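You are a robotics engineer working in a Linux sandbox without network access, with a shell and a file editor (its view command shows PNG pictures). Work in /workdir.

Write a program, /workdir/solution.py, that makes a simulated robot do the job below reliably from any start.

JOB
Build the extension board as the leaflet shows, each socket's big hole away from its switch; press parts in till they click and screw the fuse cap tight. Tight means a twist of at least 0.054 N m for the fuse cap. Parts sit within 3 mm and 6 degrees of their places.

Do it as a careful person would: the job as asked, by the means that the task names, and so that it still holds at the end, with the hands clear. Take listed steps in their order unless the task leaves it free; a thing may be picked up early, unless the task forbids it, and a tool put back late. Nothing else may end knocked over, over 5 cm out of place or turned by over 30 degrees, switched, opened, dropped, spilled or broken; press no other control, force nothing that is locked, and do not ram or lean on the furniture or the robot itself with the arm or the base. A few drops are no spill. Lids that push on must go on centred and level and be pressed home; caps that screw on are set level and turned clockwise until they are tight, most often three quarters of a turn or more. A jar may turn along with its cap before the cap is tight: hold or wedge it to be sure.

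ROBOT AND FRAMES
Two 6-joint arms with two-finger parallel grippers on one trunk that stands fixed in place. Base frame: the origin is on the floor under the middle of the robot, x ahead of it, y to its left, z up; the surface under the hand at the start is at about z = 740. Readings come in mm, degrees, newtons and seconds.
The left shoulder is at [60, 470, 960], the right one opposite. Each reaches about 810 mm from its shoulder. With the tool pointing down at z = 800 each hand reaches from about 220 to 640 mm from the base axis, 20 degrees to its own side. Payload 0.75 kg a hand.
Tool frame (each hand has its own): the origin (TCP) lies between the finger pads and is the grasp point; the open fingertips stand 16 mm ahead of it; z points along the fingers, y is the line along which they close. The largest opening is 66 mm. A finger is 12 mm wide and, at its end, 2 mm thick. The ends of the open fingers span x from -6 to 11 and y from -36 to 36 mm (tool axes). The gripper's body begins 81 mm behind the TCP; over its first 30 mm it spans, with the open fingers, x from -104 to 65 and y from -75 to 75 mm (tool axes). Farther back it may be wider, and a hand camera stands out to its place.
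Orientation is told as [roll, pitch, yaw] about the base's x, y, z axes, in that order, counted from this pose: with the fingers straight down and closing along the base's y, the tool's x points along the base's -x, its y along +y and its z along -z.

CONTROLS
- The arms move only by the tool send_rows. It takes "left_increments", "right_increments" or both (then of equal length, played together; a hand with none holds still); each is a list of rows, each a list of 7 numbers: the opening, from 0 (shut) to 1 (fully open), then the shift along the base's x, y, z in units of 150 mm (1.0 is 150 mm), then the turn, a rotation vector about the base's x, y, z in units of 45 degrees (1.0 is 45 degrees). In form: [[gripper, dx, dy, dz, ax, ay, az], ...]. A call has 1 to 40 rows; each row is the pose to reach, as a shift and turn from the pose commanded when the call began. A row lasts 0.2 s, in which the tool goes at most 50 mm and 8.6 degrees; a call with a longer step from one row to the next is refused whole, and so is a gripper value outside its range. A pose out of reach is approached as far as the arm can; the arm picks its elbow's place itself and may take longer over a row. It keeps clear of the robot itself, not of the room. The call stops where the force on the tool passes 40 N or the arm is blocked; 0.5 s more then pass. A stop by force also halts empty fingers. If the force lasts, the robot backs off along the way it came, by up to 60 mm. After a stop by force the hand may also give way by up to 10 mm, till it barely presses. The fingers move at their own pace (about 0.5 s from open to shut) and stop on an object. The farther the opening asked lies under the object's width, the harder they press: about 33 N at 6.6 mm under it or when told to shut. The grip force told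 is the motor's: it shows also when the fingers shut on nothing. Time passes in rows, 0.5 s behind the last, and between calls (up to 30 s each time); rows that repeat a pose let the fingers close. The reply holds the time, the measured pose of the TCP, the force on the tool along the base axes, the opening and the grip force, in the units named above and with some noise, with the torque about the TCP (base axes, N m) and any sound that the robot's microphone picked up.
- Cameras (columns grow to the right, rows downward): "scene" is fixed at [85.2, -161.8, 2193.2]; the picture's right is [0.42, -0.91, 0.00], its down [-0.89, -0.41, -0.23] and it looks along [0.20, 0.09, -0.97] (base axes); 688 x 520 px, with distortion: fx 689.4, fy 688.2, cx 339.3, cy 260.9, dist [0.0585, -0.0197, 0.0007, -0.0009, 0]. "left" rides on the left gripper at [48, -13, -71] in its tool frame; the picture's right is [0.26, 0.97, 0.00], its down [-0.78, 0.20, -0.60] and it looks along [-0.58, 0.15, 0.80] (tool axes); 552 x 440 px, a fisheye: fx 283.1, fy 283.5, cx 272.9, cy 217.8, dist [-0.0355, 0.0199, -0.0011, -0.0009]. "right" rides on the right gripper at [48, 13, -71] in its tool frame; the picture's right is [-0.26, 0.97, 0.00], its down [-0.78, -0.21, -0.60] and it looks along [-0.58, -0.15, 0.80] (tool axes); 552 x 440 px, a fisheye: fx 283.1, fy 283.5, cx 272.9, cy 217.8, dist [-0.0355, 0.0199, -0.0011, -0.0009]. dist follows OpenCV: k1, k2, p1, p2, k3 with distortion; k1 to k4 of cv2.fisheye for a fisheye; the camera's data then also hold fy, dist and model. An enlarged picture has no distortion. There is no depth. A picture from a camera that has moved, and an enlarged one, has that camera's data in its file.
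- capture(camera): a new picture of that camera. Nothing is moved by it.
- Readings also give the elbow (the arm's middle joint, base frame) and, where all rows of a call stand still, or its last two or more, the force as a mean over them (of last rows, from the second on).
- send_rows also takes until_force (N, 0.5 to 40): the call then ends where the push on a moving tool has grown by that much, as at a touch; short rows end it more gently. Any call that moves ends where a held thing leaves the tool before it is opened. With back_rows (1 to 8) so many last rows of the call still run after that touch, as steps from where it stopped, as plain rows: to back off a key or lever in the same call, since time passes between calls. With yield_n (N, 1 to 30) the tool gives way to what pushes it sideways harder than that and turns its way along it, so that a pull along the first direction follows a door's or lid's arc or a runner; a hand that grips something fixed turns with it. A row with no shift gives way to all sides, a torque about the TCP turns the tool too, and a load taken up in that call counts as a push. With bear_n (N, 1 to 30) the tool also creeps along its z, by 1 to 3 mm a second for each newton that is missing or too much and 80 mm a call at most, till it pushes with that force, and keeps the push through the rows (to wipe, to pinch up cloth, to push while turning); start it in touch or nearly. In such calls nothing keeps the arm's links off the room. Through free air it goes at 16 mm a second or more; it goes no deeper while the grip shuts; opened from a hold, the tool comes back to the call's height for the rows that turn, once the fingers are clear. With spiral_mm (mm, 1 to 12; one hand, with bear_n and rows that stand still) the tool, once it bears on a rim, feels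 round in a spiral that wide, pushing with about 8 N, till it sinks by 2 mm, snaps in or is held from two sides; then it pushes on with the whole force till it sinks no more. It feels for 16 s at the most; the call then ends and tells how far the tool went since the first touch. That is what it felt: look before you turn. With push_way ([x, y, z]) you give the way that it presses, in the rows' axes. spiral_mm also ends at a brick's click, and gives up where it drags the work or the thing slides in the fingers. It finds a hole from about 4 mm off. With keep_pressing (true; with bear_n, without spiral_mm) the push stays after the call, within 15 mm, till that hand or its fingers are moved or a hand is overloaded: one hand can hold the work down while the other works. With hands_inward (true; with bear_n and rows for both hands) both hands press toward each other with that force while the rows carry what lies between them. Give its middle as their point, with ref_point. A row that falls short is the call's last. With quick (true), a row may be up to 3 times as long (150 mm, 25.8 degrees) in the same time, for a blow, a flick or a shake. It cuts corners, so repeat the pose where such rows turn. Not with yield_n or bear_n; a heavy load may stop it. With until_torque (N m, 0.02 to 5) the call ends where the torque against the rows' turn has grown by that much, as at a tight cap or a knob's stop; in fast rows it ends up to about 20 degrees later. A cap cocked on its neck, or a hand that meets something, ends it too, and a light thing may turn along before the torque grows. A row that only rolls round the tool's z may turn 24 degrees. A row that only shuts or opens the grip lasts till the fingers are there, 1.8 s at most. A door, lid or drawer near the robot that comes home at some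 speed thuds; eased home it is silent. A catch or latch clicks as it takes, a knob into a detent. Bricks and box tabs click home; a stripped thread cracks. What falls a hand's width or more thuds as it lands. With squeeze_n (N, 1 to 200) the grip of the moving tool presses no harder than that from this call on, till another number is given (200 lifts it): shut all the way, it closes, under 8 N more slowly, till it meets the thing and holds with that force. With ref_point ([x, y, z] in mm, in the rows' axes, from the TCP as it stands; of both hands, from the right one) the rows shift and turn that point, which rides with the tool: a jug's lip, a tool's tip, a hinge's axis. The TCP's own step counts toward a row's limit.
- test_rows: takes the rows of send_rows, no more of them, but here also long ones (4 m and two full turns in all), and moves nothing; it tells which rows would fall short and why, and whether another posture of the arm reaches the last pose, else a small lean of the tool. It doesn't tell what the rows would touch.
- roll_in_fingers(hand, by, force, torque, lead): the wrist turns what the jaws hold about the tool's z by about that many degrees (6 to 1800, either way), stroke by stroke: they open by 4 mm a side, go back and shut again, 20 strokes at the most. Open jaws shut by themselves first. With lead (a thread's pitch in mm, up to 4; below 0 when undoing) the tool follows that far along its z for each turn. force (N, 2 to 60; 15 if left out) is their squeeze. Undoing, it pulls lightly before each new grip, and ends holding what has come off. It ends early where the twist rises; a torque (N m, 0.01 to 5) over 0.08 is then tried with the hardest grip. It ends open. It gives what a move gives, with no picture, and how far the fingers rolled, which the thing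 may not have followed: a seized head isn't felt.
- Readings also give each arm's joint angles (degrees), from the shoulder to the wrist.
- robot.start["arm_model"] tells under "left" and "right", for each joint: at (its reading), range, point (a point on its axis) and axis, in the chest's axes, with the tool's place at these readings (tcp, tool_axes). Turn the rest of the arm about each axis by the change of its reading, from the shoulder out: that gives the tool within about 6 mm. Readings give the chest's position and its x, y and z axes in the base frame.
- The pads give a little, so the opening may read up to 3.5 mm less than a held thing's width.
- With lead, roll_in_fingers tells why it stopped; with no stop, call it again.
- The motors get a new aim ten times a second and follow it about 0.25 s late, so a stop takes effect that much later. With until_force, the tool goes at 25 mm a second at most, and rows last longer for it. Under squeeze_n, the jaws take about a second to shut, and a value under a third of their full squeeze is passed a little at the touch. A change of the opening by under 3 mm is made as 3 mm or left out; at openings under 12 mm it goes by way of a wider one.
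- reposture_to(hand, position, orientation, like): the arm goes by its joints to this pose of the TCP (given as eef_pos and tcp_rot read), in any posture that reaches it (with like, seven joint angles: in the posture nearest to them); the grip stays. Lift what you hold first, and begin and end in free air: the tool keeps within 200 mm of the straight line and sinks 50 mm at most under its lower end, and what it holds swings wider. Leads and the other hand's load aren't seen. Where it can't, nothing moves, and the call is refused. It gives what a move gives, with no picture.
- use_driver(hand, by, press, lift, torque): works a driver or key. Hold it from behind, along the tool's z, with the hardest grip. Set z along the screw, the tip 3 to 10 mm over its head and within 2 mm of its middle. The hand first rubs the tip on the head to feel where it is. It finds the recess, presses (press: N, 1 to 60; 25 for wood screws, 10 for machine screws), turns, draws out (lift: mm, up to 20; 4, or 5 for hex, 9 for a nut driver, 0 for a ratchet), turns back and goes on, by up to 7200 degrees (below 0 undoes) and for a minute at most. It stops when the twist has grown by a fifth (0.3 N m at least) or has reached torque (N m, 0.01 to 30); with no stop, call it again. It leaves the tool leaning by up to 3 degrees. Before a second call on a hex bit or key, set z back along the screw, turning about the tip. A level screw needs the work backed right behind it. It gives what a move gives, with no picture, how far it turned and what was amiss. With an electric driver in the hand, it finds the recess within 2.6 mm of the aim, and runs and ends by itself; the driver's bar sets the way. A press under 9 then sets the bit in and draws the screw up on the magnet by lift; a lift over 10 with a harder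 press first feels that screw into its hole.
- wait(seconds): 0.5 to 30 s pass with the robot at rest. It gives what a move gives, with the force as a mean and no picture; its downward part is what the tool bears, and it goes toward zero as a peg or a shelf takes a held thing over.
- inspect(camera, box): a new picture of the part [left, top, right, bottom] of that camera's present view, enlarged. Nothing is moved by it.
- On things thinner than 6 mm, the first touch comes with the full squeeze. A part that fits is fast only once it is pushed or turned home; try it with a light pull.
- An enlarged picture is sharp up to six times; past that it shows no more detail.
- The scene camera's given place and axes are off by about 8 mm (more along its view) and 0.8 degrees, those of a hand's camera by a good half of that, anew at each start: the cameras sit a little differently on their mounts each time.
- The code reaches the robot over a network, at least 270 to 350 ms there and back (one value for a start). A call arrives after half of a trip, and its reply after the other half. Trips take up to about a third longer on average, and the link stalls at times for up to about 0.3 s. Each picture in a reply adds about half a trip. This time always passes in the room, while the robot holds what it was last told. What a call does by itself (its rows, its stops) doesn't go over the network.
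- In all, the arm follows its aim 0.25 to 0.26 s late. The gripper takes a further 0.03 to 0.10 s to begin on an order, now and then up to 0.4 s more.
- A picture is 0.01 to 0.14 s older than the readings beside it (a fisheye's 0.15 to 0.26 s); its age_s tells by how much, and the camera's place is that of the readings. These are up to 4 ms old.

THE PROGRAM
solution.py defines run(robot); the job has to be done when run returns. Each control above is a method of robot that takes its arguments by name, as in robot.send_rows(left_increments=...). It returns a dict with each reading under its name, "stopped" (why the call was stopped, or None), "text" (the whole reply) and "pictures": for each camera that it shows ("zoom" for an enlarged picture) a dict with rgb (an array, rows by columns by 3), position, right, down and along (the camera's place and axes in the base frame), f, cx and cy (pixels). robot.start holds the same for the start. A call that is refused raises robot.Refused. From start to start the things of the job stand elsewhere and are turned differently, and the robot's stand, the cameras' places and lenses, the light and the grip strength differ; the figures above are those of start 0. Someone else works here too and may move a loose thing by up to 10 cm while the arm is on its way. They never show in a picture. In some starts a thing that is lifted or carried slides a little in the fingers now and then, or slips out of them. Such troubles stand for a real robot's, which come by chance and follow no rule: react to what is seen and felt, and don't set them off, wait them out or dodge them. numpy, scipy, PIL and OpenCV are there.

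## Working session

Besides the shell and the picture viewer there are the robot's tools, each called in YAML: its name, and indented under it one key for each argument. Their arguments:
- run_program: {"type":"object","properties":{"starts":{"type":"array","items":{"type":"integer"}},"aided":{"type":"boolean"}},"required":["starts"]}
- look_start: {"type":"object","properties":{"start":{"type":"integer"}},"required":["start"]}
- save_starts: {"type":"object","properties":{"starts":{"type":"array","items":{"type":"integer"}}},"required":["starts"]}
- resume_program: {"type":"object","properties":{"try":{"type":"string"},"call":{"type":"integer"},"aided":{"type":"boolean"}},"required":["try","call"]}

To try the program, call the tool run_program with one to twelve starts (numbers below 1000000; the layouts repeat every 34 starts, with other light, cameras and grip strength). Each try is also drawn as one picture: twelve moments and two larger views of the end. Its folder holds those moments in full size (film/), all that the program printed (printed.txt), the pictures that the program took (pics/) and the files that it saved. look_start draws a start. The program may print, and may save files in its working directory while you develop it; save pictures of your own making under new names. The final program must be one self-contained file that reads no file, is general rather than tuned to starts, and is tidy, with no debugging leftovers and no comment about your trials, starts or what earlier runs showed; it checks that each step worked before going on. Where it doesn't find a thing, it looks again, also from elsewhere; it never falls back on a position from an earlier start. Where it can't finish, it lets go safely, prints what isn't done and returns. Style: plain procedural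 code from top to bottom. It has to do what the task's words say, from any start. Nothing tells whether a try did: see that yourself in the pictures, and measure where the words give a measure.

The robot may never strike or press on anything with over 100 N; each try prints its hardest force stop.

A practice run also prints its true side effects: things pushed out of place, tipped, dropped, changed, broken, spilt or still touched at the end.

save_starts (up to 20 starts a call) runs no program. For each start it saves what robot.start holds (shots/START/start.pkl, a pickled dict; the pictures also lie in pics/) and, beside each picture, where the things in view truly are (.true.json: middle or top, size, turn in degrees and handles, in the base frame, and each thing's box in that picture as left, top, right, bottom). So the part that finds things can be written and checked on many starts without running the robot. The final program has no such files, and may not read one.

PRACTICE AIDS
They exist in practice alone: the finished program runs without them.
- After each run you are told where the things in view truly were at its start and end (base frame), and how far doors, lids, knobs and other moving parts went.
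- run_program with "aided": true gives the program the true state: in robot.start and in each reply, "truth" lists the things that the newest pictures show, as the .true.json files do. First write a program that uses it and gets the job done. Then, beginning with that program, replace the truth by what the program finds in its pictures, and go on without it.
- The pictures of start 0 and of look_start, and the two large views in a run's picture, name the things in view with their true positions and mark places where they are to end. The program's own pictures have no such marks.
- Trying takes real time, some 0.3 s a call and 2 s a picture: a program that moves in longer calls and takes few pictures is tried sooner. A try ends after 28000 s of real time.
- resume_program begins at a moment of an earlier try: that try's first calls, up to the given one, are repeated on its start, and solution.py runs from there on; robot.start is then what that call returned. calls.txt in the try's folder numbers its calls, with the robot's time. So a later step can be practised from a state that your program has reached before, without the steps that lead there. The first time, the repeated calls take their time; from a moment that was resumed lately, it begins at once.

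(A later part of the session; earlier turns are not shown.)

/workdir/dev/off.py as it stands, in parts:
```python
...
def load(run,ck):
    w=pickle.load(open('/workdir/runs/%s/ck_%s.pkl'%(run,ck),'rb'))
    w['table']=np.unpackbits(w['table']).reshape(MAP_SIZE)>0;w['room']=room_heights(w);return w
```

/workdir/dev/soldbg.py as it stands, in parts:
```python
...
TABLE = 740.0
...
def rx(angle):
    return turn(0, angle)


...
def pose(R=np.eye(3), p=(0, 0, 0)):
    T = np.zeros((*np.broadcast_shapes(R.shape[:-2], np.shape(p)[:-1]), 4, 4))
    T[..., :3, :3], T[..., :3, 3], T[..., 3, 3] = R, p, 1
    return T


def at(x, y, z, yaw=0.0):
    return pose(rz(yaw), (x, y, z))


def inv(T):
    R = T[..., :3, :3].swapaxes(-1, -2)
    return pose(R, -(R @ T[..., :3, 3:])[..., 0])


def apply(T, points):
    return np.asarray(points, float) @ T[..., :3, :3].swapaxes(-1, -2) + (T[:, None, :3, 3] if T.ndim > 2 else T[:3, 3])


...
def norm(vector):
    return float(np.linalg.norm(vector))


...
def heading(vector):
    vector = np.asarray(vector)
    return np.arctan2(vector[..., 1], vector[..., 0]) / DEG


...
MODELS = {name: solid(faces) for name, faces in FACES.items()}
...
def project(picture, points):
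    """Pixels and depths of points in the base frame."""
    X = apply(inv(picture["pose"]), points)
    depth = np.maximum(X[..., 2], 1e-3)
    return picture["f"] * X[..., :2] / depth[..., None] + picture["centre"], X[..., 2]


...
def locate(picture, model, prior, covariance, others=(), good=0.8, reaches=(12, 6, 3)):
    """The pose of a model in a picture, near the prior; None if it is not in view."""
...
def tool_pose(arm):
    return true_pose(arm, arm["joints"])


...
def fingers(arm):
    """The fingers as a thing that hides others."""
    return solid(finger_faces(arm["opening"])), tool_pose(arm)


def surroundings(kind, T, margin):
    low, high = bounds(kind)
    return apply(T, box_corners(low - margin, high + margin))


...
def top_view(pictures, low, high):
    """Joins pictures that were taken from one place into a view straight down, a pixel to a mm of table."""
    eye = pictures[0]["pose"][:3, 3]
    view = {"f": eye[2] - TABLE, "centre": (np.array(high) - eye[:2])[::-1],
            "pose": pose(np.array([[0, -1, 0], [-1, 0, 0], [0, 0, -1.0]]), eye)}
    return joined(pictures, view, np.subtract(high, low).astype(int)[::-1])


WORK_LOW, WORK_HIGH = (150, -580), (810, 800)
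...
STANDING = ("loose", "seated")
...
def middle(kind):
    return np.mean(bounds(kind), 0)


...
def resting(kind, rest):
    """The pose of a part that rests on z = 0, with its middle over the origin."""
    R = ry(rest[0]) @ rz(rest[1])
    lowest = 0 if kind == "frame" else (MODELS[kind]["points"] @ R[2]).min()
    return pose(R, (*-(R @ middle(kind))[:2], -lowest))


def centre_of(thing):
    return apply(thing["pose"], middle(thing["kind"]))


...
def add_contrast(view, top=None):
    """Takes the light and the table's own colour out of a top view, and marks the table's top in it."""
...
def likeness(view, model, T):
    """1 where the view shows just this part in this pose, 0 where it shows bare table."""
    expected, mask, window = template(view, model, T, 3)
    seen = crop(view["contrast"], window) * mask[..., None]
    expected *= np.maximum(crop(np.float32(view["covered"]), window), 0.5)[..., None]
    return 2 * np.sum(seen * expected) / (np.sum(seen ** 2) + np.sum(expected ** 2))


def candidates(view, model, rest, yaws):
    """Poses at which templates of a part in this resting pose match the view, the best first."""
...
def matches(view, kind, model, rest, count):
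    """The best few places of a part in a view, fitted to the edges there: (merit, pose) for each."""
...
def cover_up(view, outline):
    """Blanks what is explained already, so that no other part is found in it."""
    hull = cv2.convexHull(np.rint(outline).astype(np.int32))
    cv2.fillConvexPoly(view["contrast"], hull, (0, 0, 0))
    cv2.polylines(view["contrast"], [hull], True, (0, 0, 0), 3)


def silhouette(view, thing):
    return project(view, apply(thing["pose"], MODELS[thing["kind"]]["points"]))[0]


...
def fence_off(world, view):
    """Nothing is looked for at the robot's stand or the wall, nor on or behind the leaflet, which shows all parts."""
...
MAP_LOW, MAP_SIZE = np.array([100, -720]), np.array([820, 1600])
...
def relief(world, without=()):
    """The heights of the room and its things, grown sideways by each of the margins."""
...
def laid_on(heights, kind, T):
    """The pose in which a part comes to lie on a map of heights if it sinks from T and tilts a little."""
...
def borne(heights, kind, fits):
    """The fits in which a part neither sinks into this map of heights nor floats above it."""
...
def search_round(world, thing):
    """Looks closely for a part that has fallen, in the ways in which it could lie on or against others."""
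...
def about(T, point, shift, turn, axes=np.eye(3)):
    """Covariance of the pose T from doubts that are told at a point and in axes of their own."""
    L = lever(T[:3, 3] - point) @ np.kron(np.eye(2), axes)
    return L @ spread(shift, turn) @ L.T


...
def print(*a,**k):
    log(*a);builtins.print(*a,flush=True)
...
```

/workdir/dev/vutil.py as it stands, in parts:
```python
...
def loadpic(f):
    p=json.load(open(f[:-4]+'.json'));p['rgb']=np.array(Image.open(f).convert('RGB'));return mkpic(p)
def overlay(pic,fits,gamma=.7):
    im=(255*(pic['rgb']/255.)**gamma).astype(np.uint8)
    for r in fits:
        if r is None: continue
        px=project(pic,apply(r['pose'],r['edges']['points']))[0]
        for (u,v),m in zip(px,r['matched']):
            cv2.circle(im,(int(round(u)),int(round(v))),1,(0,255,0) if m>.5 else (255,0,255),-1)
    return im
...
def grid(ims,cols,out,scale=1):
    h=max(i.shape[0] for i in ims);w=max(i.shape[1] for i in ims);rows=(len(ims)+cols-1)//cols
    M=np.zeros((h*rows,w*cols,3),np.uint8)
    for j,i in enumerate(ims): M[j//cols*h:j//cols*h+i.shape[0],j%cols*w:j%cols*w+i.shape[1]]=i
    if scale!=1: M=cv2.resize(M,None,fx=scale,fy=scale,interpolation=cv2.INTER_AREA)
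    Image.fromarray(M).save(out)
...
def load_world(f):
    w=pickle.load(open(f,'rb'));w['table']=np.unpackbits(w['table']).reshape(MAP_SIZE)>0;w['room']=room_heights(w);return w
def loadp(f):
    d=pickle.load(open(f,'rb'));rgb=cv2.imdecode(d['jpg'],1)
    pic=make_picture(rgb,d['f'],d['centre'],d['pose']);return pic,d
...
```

```bash
cd /workdir; cat src/20_vision.py; cat dev/off.py
```

```text
# ---------------------------------------------------------------- drawing and fitting models

def project(picture, points):
    """Pixels and depths of points in the base frame."""
    X = apply(inv(picture["pose"]), points)
    depth = np.maximum(X[..., 2], 1e-3)
    return picture["f"] * X[..., :2] / depth[..., None] + picture["centre"], X[..., 2]


def clip_near(ring):
    """The part of a polygon (camera frame) that lies in front of the camera."""
    ahead = ring[:, 2] > NEAR
    if ahead.all() or not ahead.any():
        return ring[ahead]
    kept = []
    for a, b in zip(ring, np.roll(ring, -1, 0)):
        if a[2] > NEAR:
            kept.append(a)
        if (a[2] > NEAR) != (b[2] > NEAR):
            kept.append(a + (b - a) * (NEAR - a[2]) / (b[2] - a[2]))
    return np.array(kept)


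def draw(picture, things, window):
    """Draws (model, pose) pairs: the inverse depth and the face number of each pixel.

    Also gives the colour, the thing and the surface of each face; face 0 is the background.
    """
    x0, y0, x1, y1 = window
    f, centre = picture["f"], picture["centre"] - (x0, y0)
    size = np.array([x1 - x0, y1 - y0])
    nearness = np.zeros(size[::-1], np.float32)
    faces = np.zeros(size[::-1], np.int32)
    ray_x, ray_y = ((np.arange(size[k], dtype=np.float32) - np.float32(centre[k])) / np.float32(f)
                    for k in (0, 1))
    colours, owners, surfaces = [COLOURS["shaded table"][None]], [[-1]], [[-1]]
    first = 1
    for number, (model, T) in enumerate(things):
        M = inv(picture["pose"]) @ T
        X = apply(M, model["points"])
        normals = model["normals"] @ M[:3, :3].T
        starts = model["starts"]
        offsets = np.sum(normals * X[starts], 1)
        pixels = f * X[:, :2] / np.maximum(X[:, 2:], NEAR) + centre
        low, high = np.minimum.reduceat(pixels, starts), np.maximum.reduceat(pixels, starts)
        cut = np.minimum.reduceat(X[:, 2], starts) <= NEAR
        shown = (offsets < -0.02) & (np.maximum.reduceat(X[:, 2], starts) > NEAR)
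        shown &= cut | ((high > 0).all(1) & (low < size).all(1))
        for k in np.flatnonzero(shown):
            if cut[k]:
                rings = [clip_near(X[ring]) for ring in model["rings"][k]]
                rings = [f * ring[:, :2] / ring[:, 2:] + centre for ring in rings if len(ring)]
                low[k], high[k] = rings[0].min(0), rings[0].max(0)
            else:
                rings = [pixels[ring] for ring in model["rings"][k]]
            left, top = max(int(low[k, 0]), 0), max(int(low[k, 1]), 0)
            right, bottom = min(int(high[k, 0]) + 2, size[0]), min(int(high[k, 1]) + 2, size[1])
            if right <= left or bottom <= top:
                continue
            mask = np.zeros((bottom - top, right - left), np.uint8)
            cv2.fillPoly(mask, [np.rint((ring - (left, top)) * 16).astype(np.int32) for ring in rings],
                         1, shift=4)
            a, b, c = (normals[k] / offsets[k]).astype(np.float32)
            plane = (a * ray_x[left:right] + c) + (b * ray_y[top:bottom, None])
            np.minimum(plane, np.float32(1 / max(X[model["rings"][k][0], 2].min(), NEAR)), out=plane)
            front = mask.view(bool) & (plane > nearness[top:bottom, left:right])
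            np.copyto(nearness[top:bottom, left:right], plane, where=front)
            np.copyto(faces[top:bottom, left:right], first + k, where=front)
        light = 0.47 + 0.53 * np.maximum(model["normals"] @ T[2, :3], -0.3)
        colours.append(model["colours"] * light[:, None])
        owners.append(np.full(len(starts), number))
        surfaces.append(model["surfaces"] + first)
        first += len(starts)
    return nearness, faces, np.vstack(colours), np.concatenate(owners), np.concatenate(surfaces)


def model_edges(picture, model, T, others=(), margin=0, count=500):
    """Points on the edges of a model that the picture should show, given what hides them.

    Gives the points (model frame), the edges' normals in the picture and the colours on the
    side that each normal points away from and toward.
    """
    height, width = picture["rgb"].shape[:2]
    pixels, depth = project(picture, apply(T, model["points"]))
    low, high = np.array([-margin, -margin]), np.array([width + margin, height + margin])
    if depth.min() > NEAR:
        low, high = np.maximum(low, pixels.min(0) - 8), np.minimum(high, pixels.max(0) + 8)
    if (high - low < 12).any() or depth.max() < NEAR:
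        return None
    window = (*low.astype(int), *high.astype(int))
    nearness, faces, colours, owners, surfaces = draw(picture, [(model, T), *others], window)
    surface = surfaces[faces]
    border = np.zeros(surface.shape, bool)
    border[:, :-1] = surface[:, 1:] != surface[:, :-1]
    across = np.zeros(surface.shape, bool)
    across[:-1] = surface[1:] != surface[:-1]
    border |= across
    border[:5], border[-5:], border[:, :5], border[:, -5:] = False, False, False, False
    v, u = np.nonzero(border)
    v2, u2 = v + across[v, u], u + ~across[v, u]
    second = nearness[v2, u2] > nearness[v, u]
    v, v2, u, u2 = (np.where(second, b, a) for a, b in ((v, v2), (v2, v), (u, u2), (u2, u)))
    own = np.flatnonzero(owners[faces[v, u]] == 0)
    rng = np.random.default_rng(0)
    own = rng.permutation(own)[:4 * count]
    if len(own) < 10:
        return None
    v, u, v2, u2 = v[own], u[own], v2[own], u2[own]
    dy, dx = (grid.ravel() for grid in np.mgrid[-4:5, -4:5])
    weights = np.exp(-(dx ** 2 + dy ** 2) / 10.0)
    patch = surface[v[:, None] + dy.clip(-3, 3), u[:, None] + dx.clip(-3, 3)]
    inner, outer = patch == surface[v, u][:, None], patch == surface[v2, u2][:, None]
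    normals = ((outer * 1.0 - inner) * weights) @ np.c_[dx, dy]
    length = np.linalg.norm(normals, axis=1)
    normals /= length[:, None] + 1e-9
    sides = []
    for way in (-2, 2):
        sides.append(faces[np.rint(v + way * normals[:, 1]).astype(int),
                           np.rint(u + way * normals[:, 0]).astype(int)])
    inside, outside = colours[sides[0]], colours[sides[1]]
    contrast = np.linalg.norm(outside - inside, axis=1) / np.linalg.norm(outside + inside + 30, axis=1)
    shiny = np.isin(sides, np.flatnonzero(model["shiny"]) + 1).any(0)
    keep = np.flatnonzero((length > 12) & ((contrast > 0.07) | shiny))
    if len(keep) < 10:
        return None
    direction = (heading(normals[keep]) // 20 % 9).astype(int)
    keep = keep[np.argsort(rng.random(len(keep)) * np.bincount(direction)[direction] ** 0.6)[:count]]
    rays = np.c_[(np.c_[u, v] + window[:2] - picture["centre"]) / picture["f"], np.ones(len(u))]
    points = apply(inv(T) @ picture["pose"], rays[keep] / nearness[v, u][keep, None])
    return {"points": points, "normals": normals[keep], "inside": inside[keep], "outside": outside[keep],
            "faint": contrast[keep] < 0.2, "shiny": shiny[keep]}


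def sample(image, pixels):
    pixels = pixels.astype(np.float32)
    return cv2.remap(image, pixels[..., 0], pixels[..., 1], cv2.INTER_LINEAR,
                     borderMode=cv2.BORDER_REPLICATE)


def edge_strength(before, after, edges):
    """How much a step in colour is like the expected one, from 0 to 1.

    Light can reverse a faint step, and shiny metal can show any colour.
    """
    expected = (edges["outside"] - edges["inside"]) @ OPPONENT
    expected /= np.linalg.norm(expected, axis=1, keepdims=True) + 1e-9
    step = (after - before) @ OPPONENT
    along = np.einsum("nkc,nc->nk", step, expected.astype(np.float32))
    along = np.maximum(along, along * np.float32(-0.6 * edges["faint"][:, None]))
    size = np.linalg.norm(step, axis=2) + 1e-3
    along[edges["shiny"]] = size[edges["shiny"]]
    relative = along * (along / size) ** 2 / ((before + after).mean(2) + 40)
    return relative / (relative + 0.06), along


def find_edges(picture, edges, pixels, reach):
    """The best matching edge along each normal: its offset in pixels and its strength."""
    steps = np.arange(-reach - 2, reach + 3)
    profile = sample(picture["smooth"], pixels[:, None] + edges["normals"][:, None] * steps[:, None])
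    strength, slope = edge_strength(profile[:, :-2], profile[:, 2:], edges)
    peak = (slope[:, 1:-1] >= slope[:, :-2]) & (slope[:, 1:-1] > slope[:, 2:])
    merit = strength[:, 1:-1] * peak * np.exp(-0.7 * (steps[2:-2] / reach) ** 2)
    best = merit.argmax(1)
    rows = np.arange(len(best))
    a, b, c = (slope[rows, best + k] for k in range(3))
    offset = best - reach + 0.5 * (a - c) / np.minimum(a - 2 * b + c, -1e-6)
    height, width = picture["rgb"].shape[:2]
    seen = ((pixels > 3) & (pixels < (width - 4, height - 4))).all(1) & (profile.sum(2).min(1) > 1)
    found = seen & (merit[rows, best] > 0.1)
    return np.where(found, offset, 99.0), np.where(found, strength[rows, best + 1], 0.0), seen


def pixel_motion(picture, T, points):
    """Pixels of model points, and how they move with a twist of the model."""
    arms = points @ T[:3, :3].T
    pixels, depth = project(picture, arms + T[:3, 3])
    axes = picture["pose"][:3, :3].T
    slopes = (pixels - picture["centre"]) / picture["f"]
    by_shift = (axes[:2] - slopes[:, :, None] * axes[2]) * (picture["f"] / depth)[:, None, None]
    return pixels, np.concatenate([by_shift, np.cross(arms[:, None], by_shift) * DEG], 2)


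def refine(picture, model, T, prior, covariance, others=(), reaches=(12, 6, 3)):
    """Moves a model onto its edges in the picture; the prior holds what they leave open.

    A seventh unknown lets the model swell by a tenth of a mm, so that a small part's size says
    little about its distance.
    """
    stiffness = np.linalg.inv(block_diag(covariance, 0.1 ** 2))
    for reach in reaches:
        edges = model_edges(picture, model, T, others)
        if edges is None:
            return None
        for cutoff in np.geomspace(reach + 1, reach / 2 + 0.5, 5):
            pixels, motion = pixel_motion(picture, T, edges["points"])
            offset, strength, seen = find_edges(picture, edges, pixels, reach)
            J = np.einsum("nk,nkj->nj", edges["normals"], motion)
            zoom, outward = np.linalg.norm(J[:, :3], axis=1), pixels - pixels.mean(0)
            J = np.c_[J, np.sum(edges["normals"] * outward, 1) * zoom / np.sqrt(outward.var(0).sum())]
            weight = strength * np.maximum(1 - (offset / cutoff) ** 2, 0) ** 2
            weight *= min(1, 60 / len(weight)) / ((0.2 * reach) ** 2 + (0.1 * zoom) ** 2)
            information = J.T @ (J * weight[:, None]) + stiffness
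            pull = J.T @ (weight * offset) + stiffness[:, :6] @ twist_to(T, prior)
            T = nudged(T, np.linalg.solve(information, pull)[:6])
    return {**judge(picture, edges, T), "covariance": np.linalg.inv(information)[:6, :6]}


def judge(picture, edges, T):
    """Scores a pose by the share of the model's edges that the picture shows right there."""
    pixels, depth = project(picture, apply(T, edges["points"]))
    offset, strength, seen = find_edges(picture, edges, pixels, 3)
    matched = (np.abs(offset) < np.hypot(1.4, 0.18 * picture["f"] / depth)) * np.minimum(strength / 0.35, 1)
    return {"pose": T, "score": matched.sum() / max(seen.sum(), 10), "edges": edges, "matched": matched, "seen": seen}


def colour_share(picture, model, T, others):
    """The share of the model's outline that the picture fills with about its lightness and its hue."""
    seen = picture["smooth"][::4, ::4]
    small = {"f": picture["f"] / 4, "centre": picture["centre"] / 4, "pose": picture["pose"]}
    _, faces, colours, owners, _ = draw(small, [(model, T), *others], (0, 0, *seen.shape[1::-1]))
    own = (owners[faces] == 0) & seen.any(2)
    error = np.log((seen[own] + 15) / (colours[faces[own]] + 15))
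    light = error.mean(1, keepdims=True)
    return np.sum((np.abs(light[:, 0]) < 0.8) & (np.linalg.norm(error - light, axis=1) < 0.5)) / max(own.sum(), 1)


def sifted(picture, model, fits, others):
    """The fits that have the model's colours, the best first. Edges that other things show anyway don't count."""
    _, faces, colours, _, _ = draw(picture, others, (0, 0, *picture["rgb"].shape[1::-1]))
    known, kept = colours[faces].astype(np.float32), []
    for fit in filter(None, fits):
        pixels, depth = project(picture, apply(fit["pose"], fit["edges"]["points"]))
        side = fit["edges"]["normals"] * (2.5 * picture["f"] / depth)[:, None]
        before, after = (sample(known, (pixels + way * side)[:, None]) for way in (-1, 1))
        new = fit["seen"] & (edge_strength(before, after, fit["edges"])[0][:, 0] < 0.4)
        score = min(fit["score"], 0.1 + fit["matched"][new].sum() / max(new.sum(), 20))
        share = colour_share(picture, model, fit["pose"], others)
        ends = fit["seen"] & (np.abs(fit["edges"]["points"][:, 0]) > 95)
        whole = (fit["matched"][ends].sum() + 10) / (ends.sum() + 10)
        kept += [{**fit, "score": score, "merit": score * share * np.sqrt(whole)}] if share > 0.5 else []
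    return sorted(kept, key=lambda fit: -fit["merit"])


def rough_poses(picture, model, prior, covariance, others=(), count=3):
    """Tries many poses out of the prior's spread and gives the few that match best."""
    edges = model_edges(picture, model, prior, others, margin=40, count=120)
    if edges is None:
        return []
    pixels, motion = pixel_motion(picture, prior, edges["points"])
    J = np.einsum("nk,nkj->nj", edges["normals"], motion)
    root = np.linalg.cholesky(covariance)
    _, sizes, axes = np.linalg.svd(J @ root / np.sqrt(len(J)), full_matrices=False)
    basis = root @ axes.T
    rng = np.random.default_rng(0)
    blur = float(np.clip(np.prod(np.maximum(sizes[:3], 3)) ** (1 / 3) / 2.5, 2.5, 12))
    tries = rng.normal(size=(2000, 6)) * np.where(sizes > blur, 1.25, 0.5)
    height, width = picture["rgb"].shape[:2]
    for _ in range(3):
        moved = pixels[:, None] + np.einsum("nkj,hj->nhk", motion @ basis, tries)
        side = edges["normals"][:, None] * blur
        strength = edge_strength(sample(picture["smooth"], moved - side),
                                 sample(picture["smooth"], moved + side), edges)[0]
        seen = ((moved > 0) & (moved < (width, height))).all(2)
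        merit = np.where(seen, strength, 0.2).mean(0) - 0.003 * (tries ** 2).sum(1)
        ranked = tries[np.argsort(-merit)]
        best = []
        while len(best) < 6 and len(ranked):
            best.append(ranked[0])
            ranked = ranked[np.linalg.norm((ranked - ranked[0]) * sizes, axis=1) > 1.5 * blur]
        jitter = rng.normal(size=(600, 6)) * np.minimum(0.7 * blur / (sizes + 1e-6), 0.7)
        jitter[:len(best)] = 0
        tries = np.resize(best, (600, 6)) + jitter
        blur = max(0.55 * blur, 2.0)
    return [nudged(prior, basis @ z) for z in best[:count]]


def locate(picture, model, prior, covariance, others=(), good=0.8, reaches=(12, 6, 3)):
    """The pose of a model in a picture, near the prior; None if it is not in view."""
    fits = []
    for T in rough_poses(picture, model, prior, covariance, others):
        fit = refine(picture, model, T, prior, covariance, others, reaches)
        if fit:
            fits.append(fit)
            if fit["score"] > good:
                break
    return max(fits, key=lambda fit: fit["score"], default=None)


import sys,pickle,builtins
sys.path.insert(0,'/workdir/dev')
import soldbg
from soldbg import *
P=builtins.print
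soldbg.trace=lambda *a,**k:None
def load(run,ck):
    w=pickle.load(open('/workdir/runs/%s/ck_%s.pkl'%(run,ck),'rb'))
    w['table']=np.unpackbits(w['table']).reshape(MAP_SIZE)>0;w['room']=room_heights(w);return w
```

```bash
cd /workdir; ls dev; grep -l "round " runs/*/log.txt | wc -l; grep -h "\] round " runs/0[67]*/log.txt | awk '{print $3,$4}' | sed 's/\[.*//' | sort | uniq -c; cat dev/z.py | head -30
```

```text
a1.pkl
a1.py
a2.py
a3.py
a4.py
a5.py
a6.py
a7.py
a8.py
a9.py
an1.py
an2.py
an3.py
an4.py
b1.py
b2.py
b3.py
bundle.py
bundle2.py
calls.py
cov2.py
cov_tip.py
dbg.py
dbg_moves.py
dropper.py
e1.py
e10.py
e11.py
e12.py
e13.py
e14.py
e15.py
e16.py
e17.py
e18.py
e19.py
e2.py
e20.py
e21.py
e22.py
e23.py
e24.py
e25.py
e26.py
e27.py
e28.py
e29.py
e3.py
e30.py
e31.py
e32.py
e4.py
e5.py
e50.py
e51.py
e52.py
e53.py
e6.py
e7.py
e8.py
e9.py
ed.py
f1.py
f2.py
f3.py
g1.py
g2.py
g3.py
handeye.pkl
ins.py
kin0.py
lg.py
m.py
off.py
par.sh
poke.py
r1.py
r_ck.py
r_drop.py
r_first.py
r_fric.py
r_peck.py
r_rail.py
r_res.py
r_under.py
s1.py
s2.py
s3.py
s4.py
s5.py
soldbg.py
strip.py
sum.sh
t1.py
t10.py
t11.py
t12.py
t13.py
t14.py
t15.py
t16.py
t17.py
t2.py
t3.py
t4.py
t5.py
t50.py
t51.py
t52.py
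t53.py
t54.py
t55.py
t56.py
t6.py
t60.py
t61.py
t62.py
t63.py
t64.py
t65.py
t66.py
t67.py
t7.py
t70.py
t71.py
t8.py
t9.py
t_alias.py
t_cap.py
t_cap2.py
t_cap3.py
t_cap4.py
t_cap5.py
t_col.py
t_disc.py
t_hand.py
t_look.py
t_roll.py
t_round.py
t_seat.py
t_share.py
t_up2.py
t_up3.py
t_upside.py
t_x.py
tilt.py
tracing.py
undef.py
util.py
v1.py
vutil.py
which.py
world0.pkl
world1.pkl
world11.pkl
world14.pkl
world17.pkl
world24.pkl
world25.pkl
world31.pkl
world32.pkl
world4.pkl
world8.pkl
world9.pkl
x1.py
z.py
27
      2 cap 
      1 charger 
     10 cover 
      5 earth rail
      3 frame 
      6 fuse 
      8 live rail
      1 neutral rail
      2 socket 
      2 surge guard
# zoom of trace pictures round the held part: z.py RUN half n1 n2 ...
from off import *
from PIL import Image
run,half=sys.argv[1],float(sys.argv[2]);out=[]
for n in sys.argv[3:]:
    Q=pickle.load(open('/workdir/runs/%s/p%03d.pkl'%(run,int(n)),'rb'))
    rgb=cv2.imdecode(Q['jpg'],1)
    arm=next(a for a in Q['arms'].values() if a['held'])
    T=held_pose(arm)
    c,d=project(Q,apply(T,[(0,0,6)]))
    c=c[0];s=half*Q['f']/float(np.ravel(d)[0]);k=260/s
    M=np.array([[k,0,260-k*c[0]],[0,k,260-k*c[1]]])
    im=(255*(cv2.warpAffine(rgb,M,(520,520),flags=cv2.INTER_CUBIC)/255.)**.7).astype(np.uint8)
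    B=next(t for t in Q['things'] if t['kind']=='shell')['pose'] if Q['tag'][0]!='board' else Q['fits'][0]
    def dots(X,col):
        for u,v in project(Q,X)[0]@M[:,:2].T+M[:,2]: cv2.circle(im,(int(u),int(v)),1,col,-1)
    dots(apply(T,MODELS[arm['held']['kind']]['points']),(0,255,0))
    dots(apply(B,level(circle(7,-113,-30),60)),(255,0,0));dots(apply(B,level(circle(12.1,-113,-30),60)),(255,0,0))
    dots(apply(tool_pose(arm),opened(TIP_POINTS,arm['opening'])),(255,255,0))
    cv2.putText(im,n,(5,20),0,.7,(255,255,0),2);out.append(im)
while len(out)%3: out.append(out[0]*0)
Image.fromarray(np.vstack([np.hstack(out[i:i+3]) for i in range(0,len(out),3)])).save('/workdir/v/m.jpg',quality=90)
```

```bash
cd /workdir; cat dev/t_round.py; cat dev/dropper.py; cat dev/r_drop.py; grep "\] round " runs/0[67]*/log.txt | awk -F: '{print $1}' | uniq -c
```

```text
exec(open('/workdir/dev/vutil.py').read())
ims=[]
def trace(*a,picture=None,fits=()):
    global LASTFIT
    if a[0]=='round': LASTFIT=fits[0] if fits else None;print(a[2],end=' ')
is_there=lambda w,t:False
for a in sys.argv[2:]:
    run,k=a.split(':')
    pic,d=loadp('runs/%s/p%03d.pkl'%(run,int(k)));kind=d['tag'][1]
    arm=min(d['arms'].values(),key=lambda a:norm(tool_pose(a)[:3,3]-pic['pose'][:3,3]))
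    hand_picture=lambda *a:pic;bring_camera=lambda *a:arm
    th=[t for t in d['things'] if t['kind']==kind and t['state'] in('dropped','gone')][-1]
    w={'things':d['things'],'room':np.full(MAP_SIZE,TABLE,np.float32)};t=time.time()
    search_round(w,th);F=LASTFIT
    print(a,kind,F and '%.2f %.2f roll %d'%(F['score'],F['merit'],heading(F['pose'][2,[2,1]])),F and apply(F['pose'],middle(kind)).round(),round(time.time()-t),flush=True)
    im=overlay(pic,[F])
    if F:
        px=project(pic,surroundings(kind,F['pose'],40))[0];lo=np.maximum(px.min(0),0).astype(int);hi=px.max(0).astype(int);im=im[lo[1]:hi[1],lo[0]:hi[0]]
    s=380/max(im.shape);ims.append(cv2.resize(im,None,fx=s,fy=s,interpolation=cv2.INTER_AREA))
grid(ims,4,sys.argv[1])
_hover=hover_over
def hover_over(world,arm,place):
    _hover(world,arm,place)
    k=arm['held']['kind']
    if DROPS.get(k):
        DROPS[k]-=1;t=arm['held'];t['pose'],t['state'],arm['held']=held_pose(arm),'dropped',None
        set_grip(world,arm,arm['opening']+15)
        raise Setback('test: let go of the '+k)
def run(robot):
    DROP={6:('054_start6','done15',201,859,16),7:('054_start7','done3',100,573,4)}
    d,ck,p,calls,step=DROP[WHICH]
    world=restore(robot,'/workdir/runs/%s/ck_%s.pkl'%(d,ck))
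    P=pickle.load(open('/workdir/runs/%s/p%03d.pkl'%(d,p),'rb'))
    world['things']=P['things'];world['board']=next(t for t in P['things'] if t['kind']=='shell')
    for h,a in world['arms'].items(): a.update(P['arms'][h])
    world['robot'].calls=calls
    take_readings(world,robot.start)
    for a in world['arms'].values():
        if a['held']:
            t=a['held'];t['pose'],t['state'],a['held']=held_pose(a),'dropped',None
            a.update(aim=a['joints'],target=a['joints'],way=np.zeros(6),unsure=True)
    t0=time.time();clear_hands(world);remap(world);log('remap took',time.time()-t0)
    build(world,step)
      1 runs/061_start6/log.txt
      1 runs/062_start67/log.txt
      1 runs/064_start98/log.txt
      1 runs/065_start48/log.txt
      1 runs/065_start49/log.txt
      2 runs/065_start51/log.txt
      4 runs/066_start48/log.txt
      3 runs/067_start48/log.txt
      4 runs/068_start47/log.txt
      2 runs/069_start47/log.txt
      1 runs/071_start60/log.txt
      2 runs/071_start72/log.txt
      1 runs/077_start79/log.txt
      1 runs/077_start92/log.txt
      6 runs/079_start101/log.txt
      1 runs/079_start102/log.txt
      7 runs/079_start93/log.txt
      1 runs/079_start99/log.txt
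```

```bash
cd /workdir; cat dev/vutil.py; for f in runs/0[567]*/log.txt; do r=$(basename $(dirname $f)); grep "\] round " $f | sed -E "s/.*round ([a-z ]+) \[.*#([0-9]+)/$r:\2 \1/"; done | tr '\n' ';'
```

```text
import json,sys,pickle,time
from PIL import Image
import os,glob
for f in sorted(glob.glob('/workdir/src/[0-9]*.py')):
    exec(compile(open(f).read(),f,'exec'))
np.set_printoptions(precision=2,suppress=True,linewidth=200)
def mkpic(p):
    rgb=p['rgb']
    return {'rgb':rgb,'f':p['f'],'centre':np.array([p['cx'],p['cy']])-0.5,'smooth':cv2.GaussianBlur(rgb.astype(np.float32),(0,0),1.0),
      'pose':pose(Rotation.from_matrix(np.array([p['right'],p['down'],p['along']]).T).as_matrix(),p['position'])}
def loadpic(f):
    p=json.load(open(f[:-4]+'.json'));p['rgb']=np.array(Image.open(f).convert('RGB'));return mkpic(p)
def overlay(pic,fits,gamma=.7):
    im=(255*(pic['rgb']/255.)**gamma).astype(np.uint8)
    for r in fits:
        if r is None: continue
        px=project(pic,apply(r['pose'],r['edges']['points']))[0]
        for (u,v),m in zip(px,r['matched']):
            cv2.circle(im,(int(round(u)),int(round(v))),1,(0,255,0) if m>.5 else (255,0,255),-1)
    return im
def wire(pic,things,gamma=.7,im=None,col=(255,255,0)):
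    if im is None: im=(255*(pic['rgb']/255.)**gamma).astype(np.uint8)
    h,w=im.shape[:2]
    n,f,c,o,s=draw(pic,things,(0,0,w,h));s=s[f]
    e=np.zeros((h,w),bool);e[:,:-1]|=s[:,1:]!=s[:,:-1];e[:-1]|=s[1:]!=s[:-1]
    im[e]=col;return im
def rectify(pic,T,z,ra,rb,s,grid=10,gamma=.7):
    A,B=np.meshgrid(np.arange(ra[0],ra[1],1/s),np.arange(rb[1],rb[0],-1/s))
    uv=project(pic,apply(T,np.stack([A,B,np.full(A.shape,z)],-1)))[0].astype(np.float32)
    im=cv2.remap(pic['rgb'],uv[...,0],uv[...,1],cv2.INTER_CUBIC)
    im=(255*(im/255.)**gamma).astype(np.uint8)
    if grid:
        ov=im.copy()
        for x in range(int(np.ceil(ra[0]/grid))*grid,ra[1],grid):
            cv2.line(ov,(int((x-ra[0])*s),0),(int((x-ra[0])*s),9999),(0,255,255),1);cv2.putText(im,str(x),(int((x-ra[0])*s),10),0,.3,(255,255,0))
        for y in range(int(np.ceil(rb[0]/grid))*grid,rb[1],grid):
            cv2.line(ov,(0,int((rb[1]-y)*s)),(9999,int((rb[1]-y)*s)),(0,255,255),1);cv2.putText(im,str(y),(0,int((rb[1]-y)*s)),0,.3,(255,255,0))
        im=cv2.addWeighted(im,.75,ov,.25,0)
    return im
def grid(ims,cols,out,scale=1):
    h=max(i.shape[0] for i in ims);w=max(i.shape[1] for i in ims);rows=(len(ims)+cols-1)//cols
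    M=np.zeros((h*rows,w*cols,3),np.uint8)
    for j,i in enumerate(ims): M[j//cols*h:j//cols*h+i.shape[0],j%cols*w:j%cols*w+i.shape[1]]=i
    if scale!=1: M=cv2.resize(M,None,fx=scale,fy=scale,interpolation=cv2.INTER_AREA)
    Image.fromarray(M).save(out)
TUNE={}
def trace(*a,**k): print(*a)
def fake_world(n):
    st=pickle.load(open(f'/workdir/shots/{n%34}/start.pkl','rb'))
    w={'arms':{h:new_arm(st,h) for h in HANDS},'moves':0};take_readings(w,st);return w
def load_world(f):
    w=pickle.load(open(f,'rb'));w['table']=np.unpackbits(w['table']).reshape(MAP_SIZE)>0;w['room']=room_heights(w);return w
def loadp(f):
    d=pickle.load(open(f,'rb'));rgb=cv2.imdecode(d['jpg'],1)
    pic=make_picture(rgb,d['f'],d['centre'],d['pose']);return pic,d
def tagged(run,*pats):
    import re
    out=[]
    for l in open(run+'/log.txt'):
        m=re.search(r'#(\d+)\s*$',l)
        if m and any(re.search(p,l) for p in pats): out.append(run+'/p%03d.pkl'%int(m.group(1)))
    return out
061_start6:3 cover;062_start67:108 socket;064_start98:165 socket;065_start48:35 live rail;065_start49:201 cover;065_start51:249 cap;065_start51:264 cap;066_start48:3 live rail;066_start48:8 live rail;066_start48:21 live rail;066_start48:25 live rail;067_start48:2 live rail;067_start48:11 live rail;067_start48:14 live rail;068_start47:27 neutral rail;068_start47:41 earth rail;068_start47:46 earth rail;068_start47:54 earth rail;069_start47:82 earth rail;069_start47:105 earth rail;071_start60:62 frame;071_start72:76 frame;071_start72:213 cover;077_start79:72 frame;077_start92:67 surge guard;079_start101:288 fuse;079_start101:292 fuse;079_start101:296 fuse;079_start101:300 fuse;079_start101:304 fuse;079_start101:308 fuse;079_start102:55 surge guard;079_start93:197 cover;079_start93:200 cover;079_start93:203 cover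;079_start93:207 cover;079_start93:209 cover;079_start93:212 cover;079_start93:214 cover;079_start99:70 charger;
```

```bash
cd /workdir; cat > dev/u1.py <<'E'
exec(open('/workdir/dev/vutil.py').read())
pic,d=loadp('runs/079_start93/p207.pkl');kind='cover'
arm=min(d['arms'].values(),key=lambda a:norm(tool_pose(a)[:3,3]-pic['pose'][:3,3]))
th=[t for t in d['things'] if t['kind']==kind][-1];print(th['state'],centre_of(th),heading(th['pose'][:3,0]))
print([(t['kind'],t['state'],centre_of(t).round()) for t in d['things'] if t['state']!='seated'])
w={'things':d['things'],'room':np.full(MAP_SIZE,TABLE,np.float32)};H=relief(w)[0]
model=MODELS[kind];fits=[]
for x in range(490,571,20):
  for y in range(110,191,20):
    for yaw in (-90,-102,-114):
      for roll in (0,-15,-28):
        G=at(x,y,TABLE+35,yaw)@pose(rx(roll))
        f=locate(pic,model,G,about(G,apply(G,middle(kind)),(10,10,8),(5,5,5)),[fingers(arm)],good=0)
        if f: fits.append(f)
fits.sort(key=lambda f:-f['score'])
for f in fits[:6]: print(f['score'],apply(f['pose'],middle(kind)),heading(f['pose'][:3,0]),f['pose'][2,:3])
T=fits[0]['pose'];L=laid_on(H,kind,at(*apply(T,middle(kind))[:2],TABLE,heading(T[:3,0]))@resting(kind,(0,0)));print(apply(L,middle(kind)),L[2,:3])
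Image.fromarray(overlay(pic,fits[:1])).save('v/m.jpg')
E
time python3 dev/u1.py
```

```text
dropped [461.14 190.4  924.07] -86.86165714436008
[('shell', 'loose', array([435., 179., 758.])), ('cover', 'dropped', array([461., 190., 924.])), ('block', 'loose', array([578., 218., 748.])), ('cap', 'loose', array([ 251., -106.,  752.]))]
0.9435249633789062 [532.07 135.32 781.73] -113.38010837986143 [ 0.12 -0.25  0.96]
0.9430921630859375 [532.02 135.77 782.29] -113.31646059813998 [ 0.12 -0.26  0.96]
0.939859130859375 [532.01 135.72 782.39] -113.27857892735891 [ 0.12 -0.26  0.96]
0.93280322265625 [532.06 135.6  782.58] -113.2371430026408 [ 0.11 -0.25  0.96]
0.9327964477539062 [532.08 135.54 782.29] -113.39742126411105 [ 0.12 -0.26  0.96]
0.9320587768554688 [532.08 135.41 782.1 ] -113.33985378598292 [ 0.12 -0.25  0.96]
[532.07 135.32 783.8 ] [ 0.13 -0.27  0.96]
real	0m37.318s
user	0m36.383s
sys	0m0.920s
```

```bash
cd /workdir; sed -n 783,800p runs/079_start93/calls.txt | cut -c1-150; ls runs/079_start93/pics | awk 'NR>0' | grep -E "^(78[5-9]|79[0-9])" | head -30; cat dev/calls.py
```

```text
783 1736.7 s inspect
784 1741.0 s send_rows
785 1742.1 s reposture_to
786 1745.8 s send_rows
787 1746.3 s inspect
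788 1746.9 s inspect
789 1747.4 s inspect
790 1748.0 s inspect
791 1748.5 s inspect
792 1749.0 s inspect
793 1749.6 s inspect
794 1750.1 s inspect
795 1755.6 s send_rows
796 1755.9 s inspect
797 1768.2 s send_rows
798 1771.9 s send_rows
799 1772.3 s inspect
800 1778.1 s send_rows
785_zoom.json
785_zoom.png
797_zoom.json
797_zoom.png
# usage: calls.py RUN first last cols cell [every]  -> montage of the inspects between these calls
import sys,glob,os
from PIL import Image,ImageDraw
import numpy as np
run,a,b,cols,cell=sys.argv[1],*map(int,sys.argv[2:6])
calls=[l.split() for l in open('runs/%s/calls.txt'%run) if l.strip() and l.split()[0].isdigit()]
ins=[(int(c[0]),c[1]) for c in calls if c[3]=='inspect']
files=sorted(glob.glob('runs/%s/pics/*_zoom.png'%run),key=lambda f:int(os.path.basename(f).split('_')[0]))
sel=[(c,f) for c,f in zip(ins,files) if a<=c[0]<=b]
M=Image.new('RGB',(cols*cell,((len(sel)+cols-1)//cols)*cell))
for j,(c,f) in enumerate(sel):
    im=Image.fromarray((255*(np.array(Image.open(f).convert('RGB'))/255.)**.7).astype(np.uint8));im.thumbnail((cell,cell));ImageDraw.Draw(im).text((2,2),'%d %s'%c,fill=(255,255,0));M.paste(im,(j%cols*cell,j//cols*cell))
M.save('v/m.jpg',quality=88);print(len(sel))
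```

```bash
cd /workdir; cat >> dev/vutil.py <<'E'
def scene_at(run,call):
    """the first scene view taken after this call"""
    calls=[l.split() for l in open('runs/%s/calls.txt'%run) if l.strip() and l.split()[0].isdigit()]
    ins=[int(c[0]) for c in calls if c[3]=='inspect']
    files=sorted(glob.glob('runs/%s/pics/*_zoom.png'%run),key=lambda f:int(os.path.basename(f).split('_')[0]))
    out=[]
    for c,f in zip(ins[-len(files):],files):
        if c<call: continue
        j=json.load(open(f[:-4]+'.json'))
        if j['position'][2]>1800: out.append(loadpic(f))
        if len(out)==8: return out
E
cat > dev/u2.py <<'E'
exec(open('/workdir/dev/vutil.py').read())
run='079_start93'
w=load_world('runs/%s/ck_done15.pkl'%run)
pic,d=loadp('runs/%s/p207.pkl'%run);w['things']=d['things']
view=add_contrast(top_view(scene_at(run,785),WORK_LOW,WORK_HIGH),w['top'])
fence_off(w,view)
for t in w['things']:
    if t['state'] in STANDING: cover_up(view,silhouette(view,t))
for T in candidates(view,MODELS['cover'],resting('cover',(0,0)),np.arange(0,360,6))[:5]: print(T[:3,3],heading(T[:3,0]),likeness(view,MODELS['cover'],T))
print([(round(m,2),T[:2,3]) for m,T in matches(view,'cover',MODELS['cover'],(0,0),5)])
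Image.fromarray(np.hstack([view['rgb'][:,300:900],np.uint8(np.clip(128+200*view['contrast'][:,300:900],0,255))*view['on table'][:,300:900,None]])).save('v/m.jpg')
E
time python3 dev/u2.py
```

```text
[552.5 134.5 740. ] -114.0 0.5922764
[528.5  86.5 740. ] -108.00000000000001 0.52455735
[512.5  38.5 740. ] -108.00000000000001 0.44929925
[576.5  78.5 740. ] 72.0 0.45260218
[500.5  82.5 740. ] 150.0 0.38355228
[(np.float64(0.41), array([552.56, 136.14])), (np.float64(0.3), array([509.33,  38.28])), (np.float64(0.31), array([574.69,  76.6 ])), (np.float64(0.41), array([555.77, 138.47])), (np.float64(0.3), array([512.32,  46.08])), (np.float64(0.31), array([575.14,  79.07]))]
real	0m4.359s
user	0m4.344s
sys	0m0.188s
```

View /workdir/v/m.jpg

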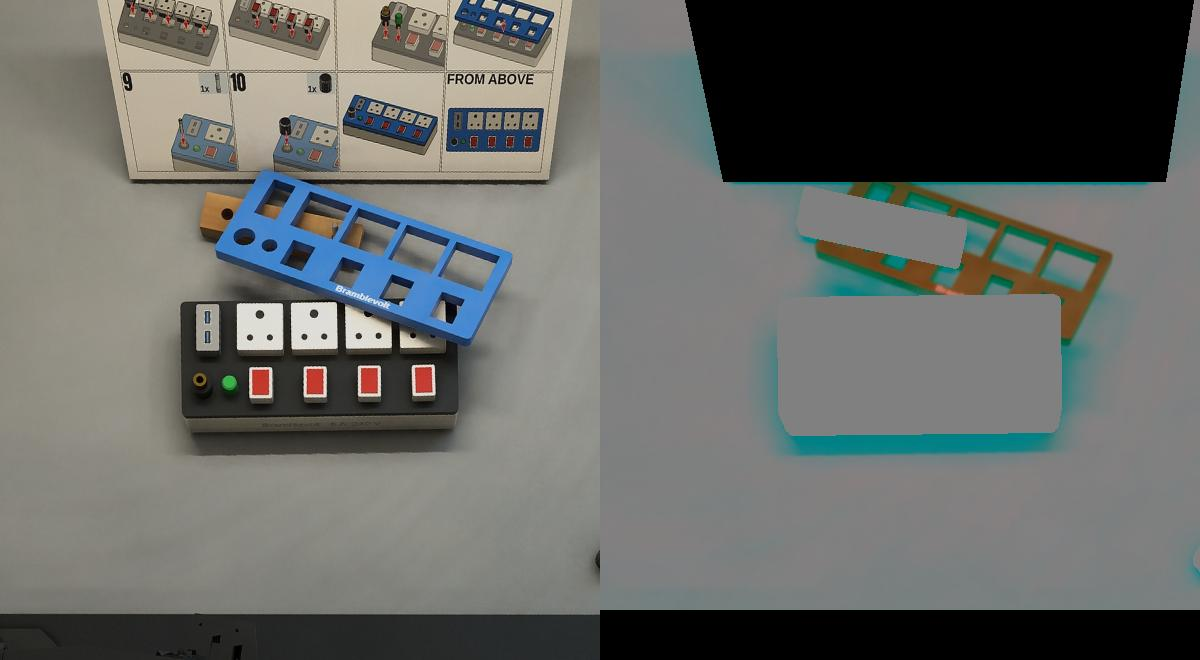

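```bash
cd /workdir; cat > dev/u3.py <<'E'
exec(open('/workdir/dev/vutil.py').read())
_s=sifted;L=[]
def sifted(*a):
    r=_s(*a);L.append(r);return r
def trace(*a,**k): pass
is_there=lambda w,t:False
run,k=sys.argv[1].split(':')
pic,d=loadp('runs/%s/p%03d.pkl'%(run,int(k)));kind=d['tag'][1]
arm=min(d['arms'].values(),key=lambda a:norm(tool_pose(a)[:3,3]-pic['pose'][:3,3]))
hand_picture=lambda *a:pic;bring_camera=lambda *a:arm
th=[t for t in d['things'] if t['kind']==kind and t['state'] in('dropped','gone')][-1]
w={'things':d['things'],'room':np.full(MAP_SIZE,TABLE,np.float32)}
search_round(w,th);B=d['things'][0]['pose'];H=relief(w)[0]
fits=sorted(L[0]+L[1],key=lambda fit: -fit["merit"] * min(len(fit["matched"]) / 300, 1));ims=[]
for f in fits[:16]:
    M=inv(B)@f['pose'];print('%.2f %.2f %d'%(f['score'],f['merit'],len(f['matched'])),apply(M,middle(kind)),M[2,:3],bool(borne(H,kind,[f])))
    im=overlay(pic,[f]);px=project(pic,surroundings(kind,fits[0]['pose'],15))[0];lo=np.maximum(px.min(0),0).astype(int);hi=px.max(0).astype(int);im=im[lo[1]:hi[1],lo[0]:hi[0]]
    s=300/max(im.shape);ims.append(cv2.resize(im,None,fx=s,fy=s,interpolation=cv2.INTER_AREA))
grid(ims,4,'v/m.jpg')
E
time python3 dev/u3.py 079_start102:55
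```

```text
0.95 0.86 329 [-109.07    0.94   22.15] [0.8  0.16 0.57] True
0.95 0.86 329 [-109.07    0.94   22.15] [0.8  0.16 0.57] True
0.99 0.88 289 [-109.98    2.09   17.51] [-0.25  0.17  0.95] True
0.99 0.88 289 [-109.98    2.09   17.51] [ 0.25 -0.17  0.95] True
0.94 0.84 330 [-109.13    0.98   22.05] [-0.8  -0.17  0.58] True
0.94 0.84 330 [-109.13    0.98   22.05] [-0.8  -0.17  0.58] True
0.90 0.81 336 [-109.24    0.91   22.12] [-0.82 -0.16  0.55] True
0.90 0.81 336 [-109.24    0.91   22.12] [-0.82 -0.16  0.55] True
0.98 0.81 411 [-107.88    1.56   18.3 ] [0.  0.1 1. ] True
0.98 0.81 411 [-107.88    1.56   18.3 ] [-0.  -0.1  1. ] True
0.90 0.80 331 [-109.17    1.13   21.13] [0.81 0.17 0.57] True
0.90 0.80 331 [-109.17    1.13   21.13] [0.81 0.17 0.57] True
0.90 0.80 334 [-109.24    1.05   22.19] [-0.81 -0.17  0.57] True
0.90 0.80 334 [-109.24    1.05   22.19] [-0.81 -0.17  0.57] True
0.90 0.80 330 [-108.97    0.94   22.62] [-0.81 -0.18  0.56] True
0.97 0.79 385 [-107.88    2.07   17.39] [0.01 0.16 0.99] True
real	2m3.358s
user	1m57.061s
sys	0m6.453s
```

View /workdir/v/m.jpg

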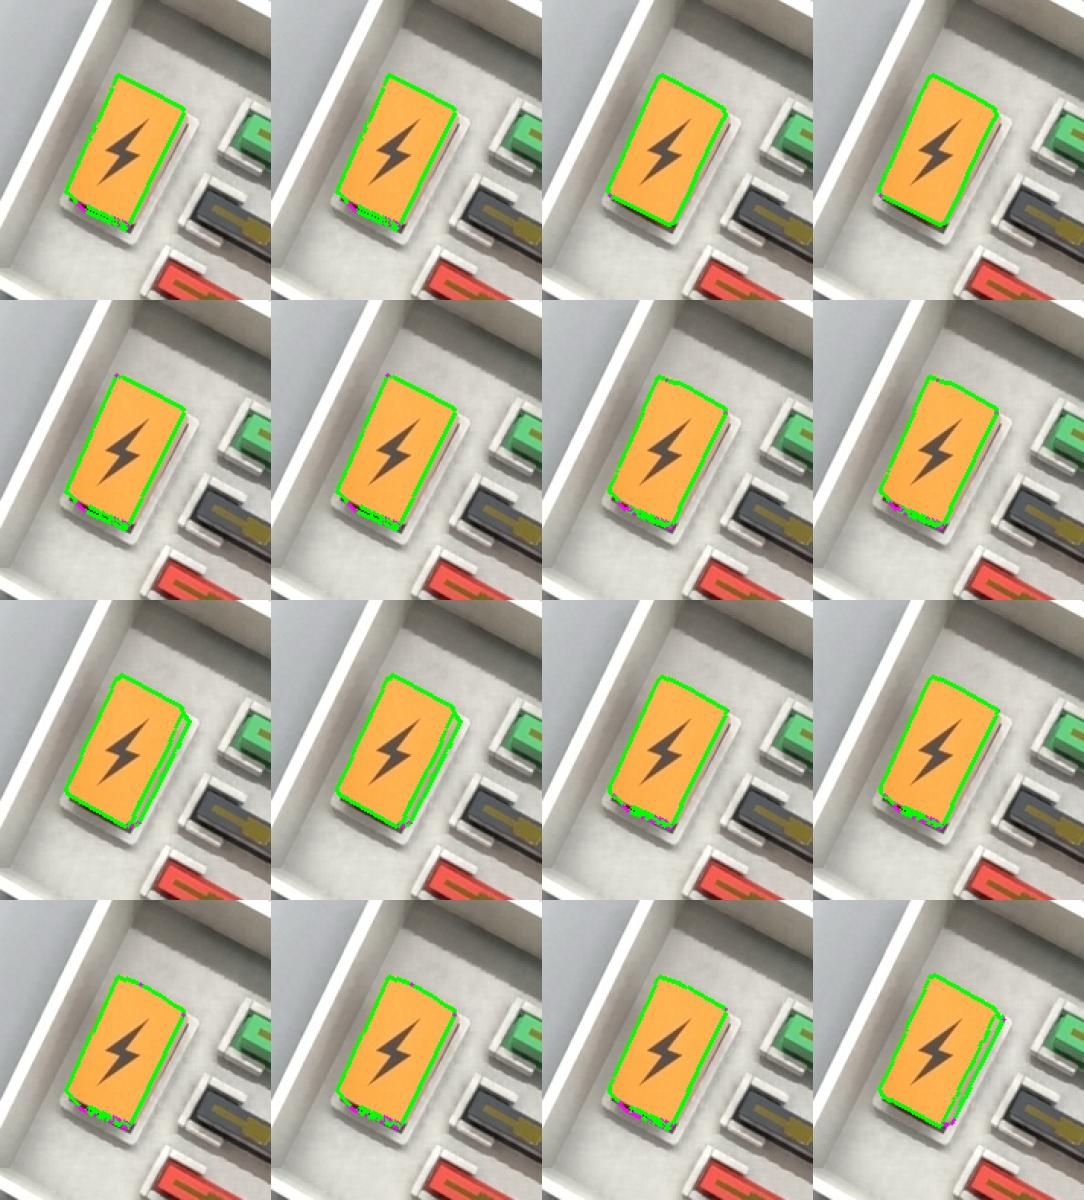

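```bash
cd /workdir; cat dev/sum.sh; grep -h "TRIES" runs/079*/log.txt | awk '{$1="";print}' | sort | uniq -c | awk '$NF>1'; for r in runs/07[179]*/log.txt; do echo -n "$(basename $(dirname $r)) "; awk '/===== 17/,/===== 18/' $r | grep -E "plan fuse|TRIES|Setback" | sed -E 's/.*plan fuse (left|right) (True|False) ([0-9.]+).*tilts/\1 \2 \3/; s/.*TRIES fuse/T/; s/Setback.*/S/' | tr '\n' ' ' | cut -c1-200; echo; done
```

```text
for d in runs/$1_*; do echo "$d $(grep -E 'TRIES' $d/log.txt | sed -E 's/.*TRIES (live |neutral |earth )?(....?).* ([0-9]) *$/\2\3/' | tr '\n' ' ')"; done
      2  TRIES cap 2
      2  TRIES cover 2
      1  TRIES earth rail 2
      1  TRIES frame 2
      3  TRIES frame 3
      1  TRIES fuse 5
      1  TRIES holder 2
      2  TRIES holder 3
      3  TRIES lamp 2
      1  TRIES live rail 2
      1  TRIES neutral rail 2
      2  TRIES socket 2
      3  TRIES switch 2
      2  TRIES switch 3
071_start56 left True 0.9 [10, 10]  T 1  

071_start58 left True 3.5 [25, 25]  T 1  

071_start59 left True 0.0 [5, 5]  T 1  

071_start60 left True 0.1 [5, 5]  T 3  

071_start62 right True 5.5 [30, 30]  T 1  

071_start65 left True 1.1 [15, 15]  T 1  

071_start66 right True 10.0 [40, 40]  T 2  

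071_start68 
071_start69 left True 0.2 [10, 10]  T 1  

071_start70 left True 3.6 [25, 25]  T 1  

071_start71 left True 1.6 [15, 15]  T 1  

071_start72 left True 2.9 [20, 20]  T 1  

077_start76 left True 1.4 [15, 15]  T 1  

077_start79 left True 0.5 [10, 10]  T 1  

077_start80 left True 2.2 [15, 15]  S S S S S S S S 

077_start81 left True 0.2 [10, 10]  T 2  

077_start85 
077_start86 left True 2.0 [20, 20]  T 1  

077_start87 right True 8.5 [35, 35]  T 1  

077_start88 right True 19.9 [40, 40]  S S S S S S S S 

077_start89 left True 0.0 [5, 5]  T 3  

077_start90 left True 0.9 [10, 10]  T 1  

077_start91 
077_start92 left True 3.6 [25, 25]  T 1  

079_start100 right True 8.9 [35, 35]  T 1  

079_start101 right True 5.9 [30, 30]  S left False 2.5 [25, 25]  left True 20.7 [35, 55]  T 1  S right True 5.9 [30, 30]  S right True 5.9 [30, 30]  S right True 5.9 [30, 30]  S right True 5.9 [30, 30]  S right Tr

079_start102 
079_start80 left True 2.3 [15, 15]  T 5  

079_start85 left True 1.0 [15, 15]  T 1  

079_start88 right True 7.1 [35, 35]  S T 1  

079_start91 left True 0.2 [10, 10]  T 1  

079_start93 
079_start94 left True 0.0 [5, 5]  T 1  

079_start95 left True 4.2 [25, 25]  T 1  

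079_start96 left True 6.6 [30, 30]  T 1  

079_start99 left True 0.5 [10, 10]  T 1  
```

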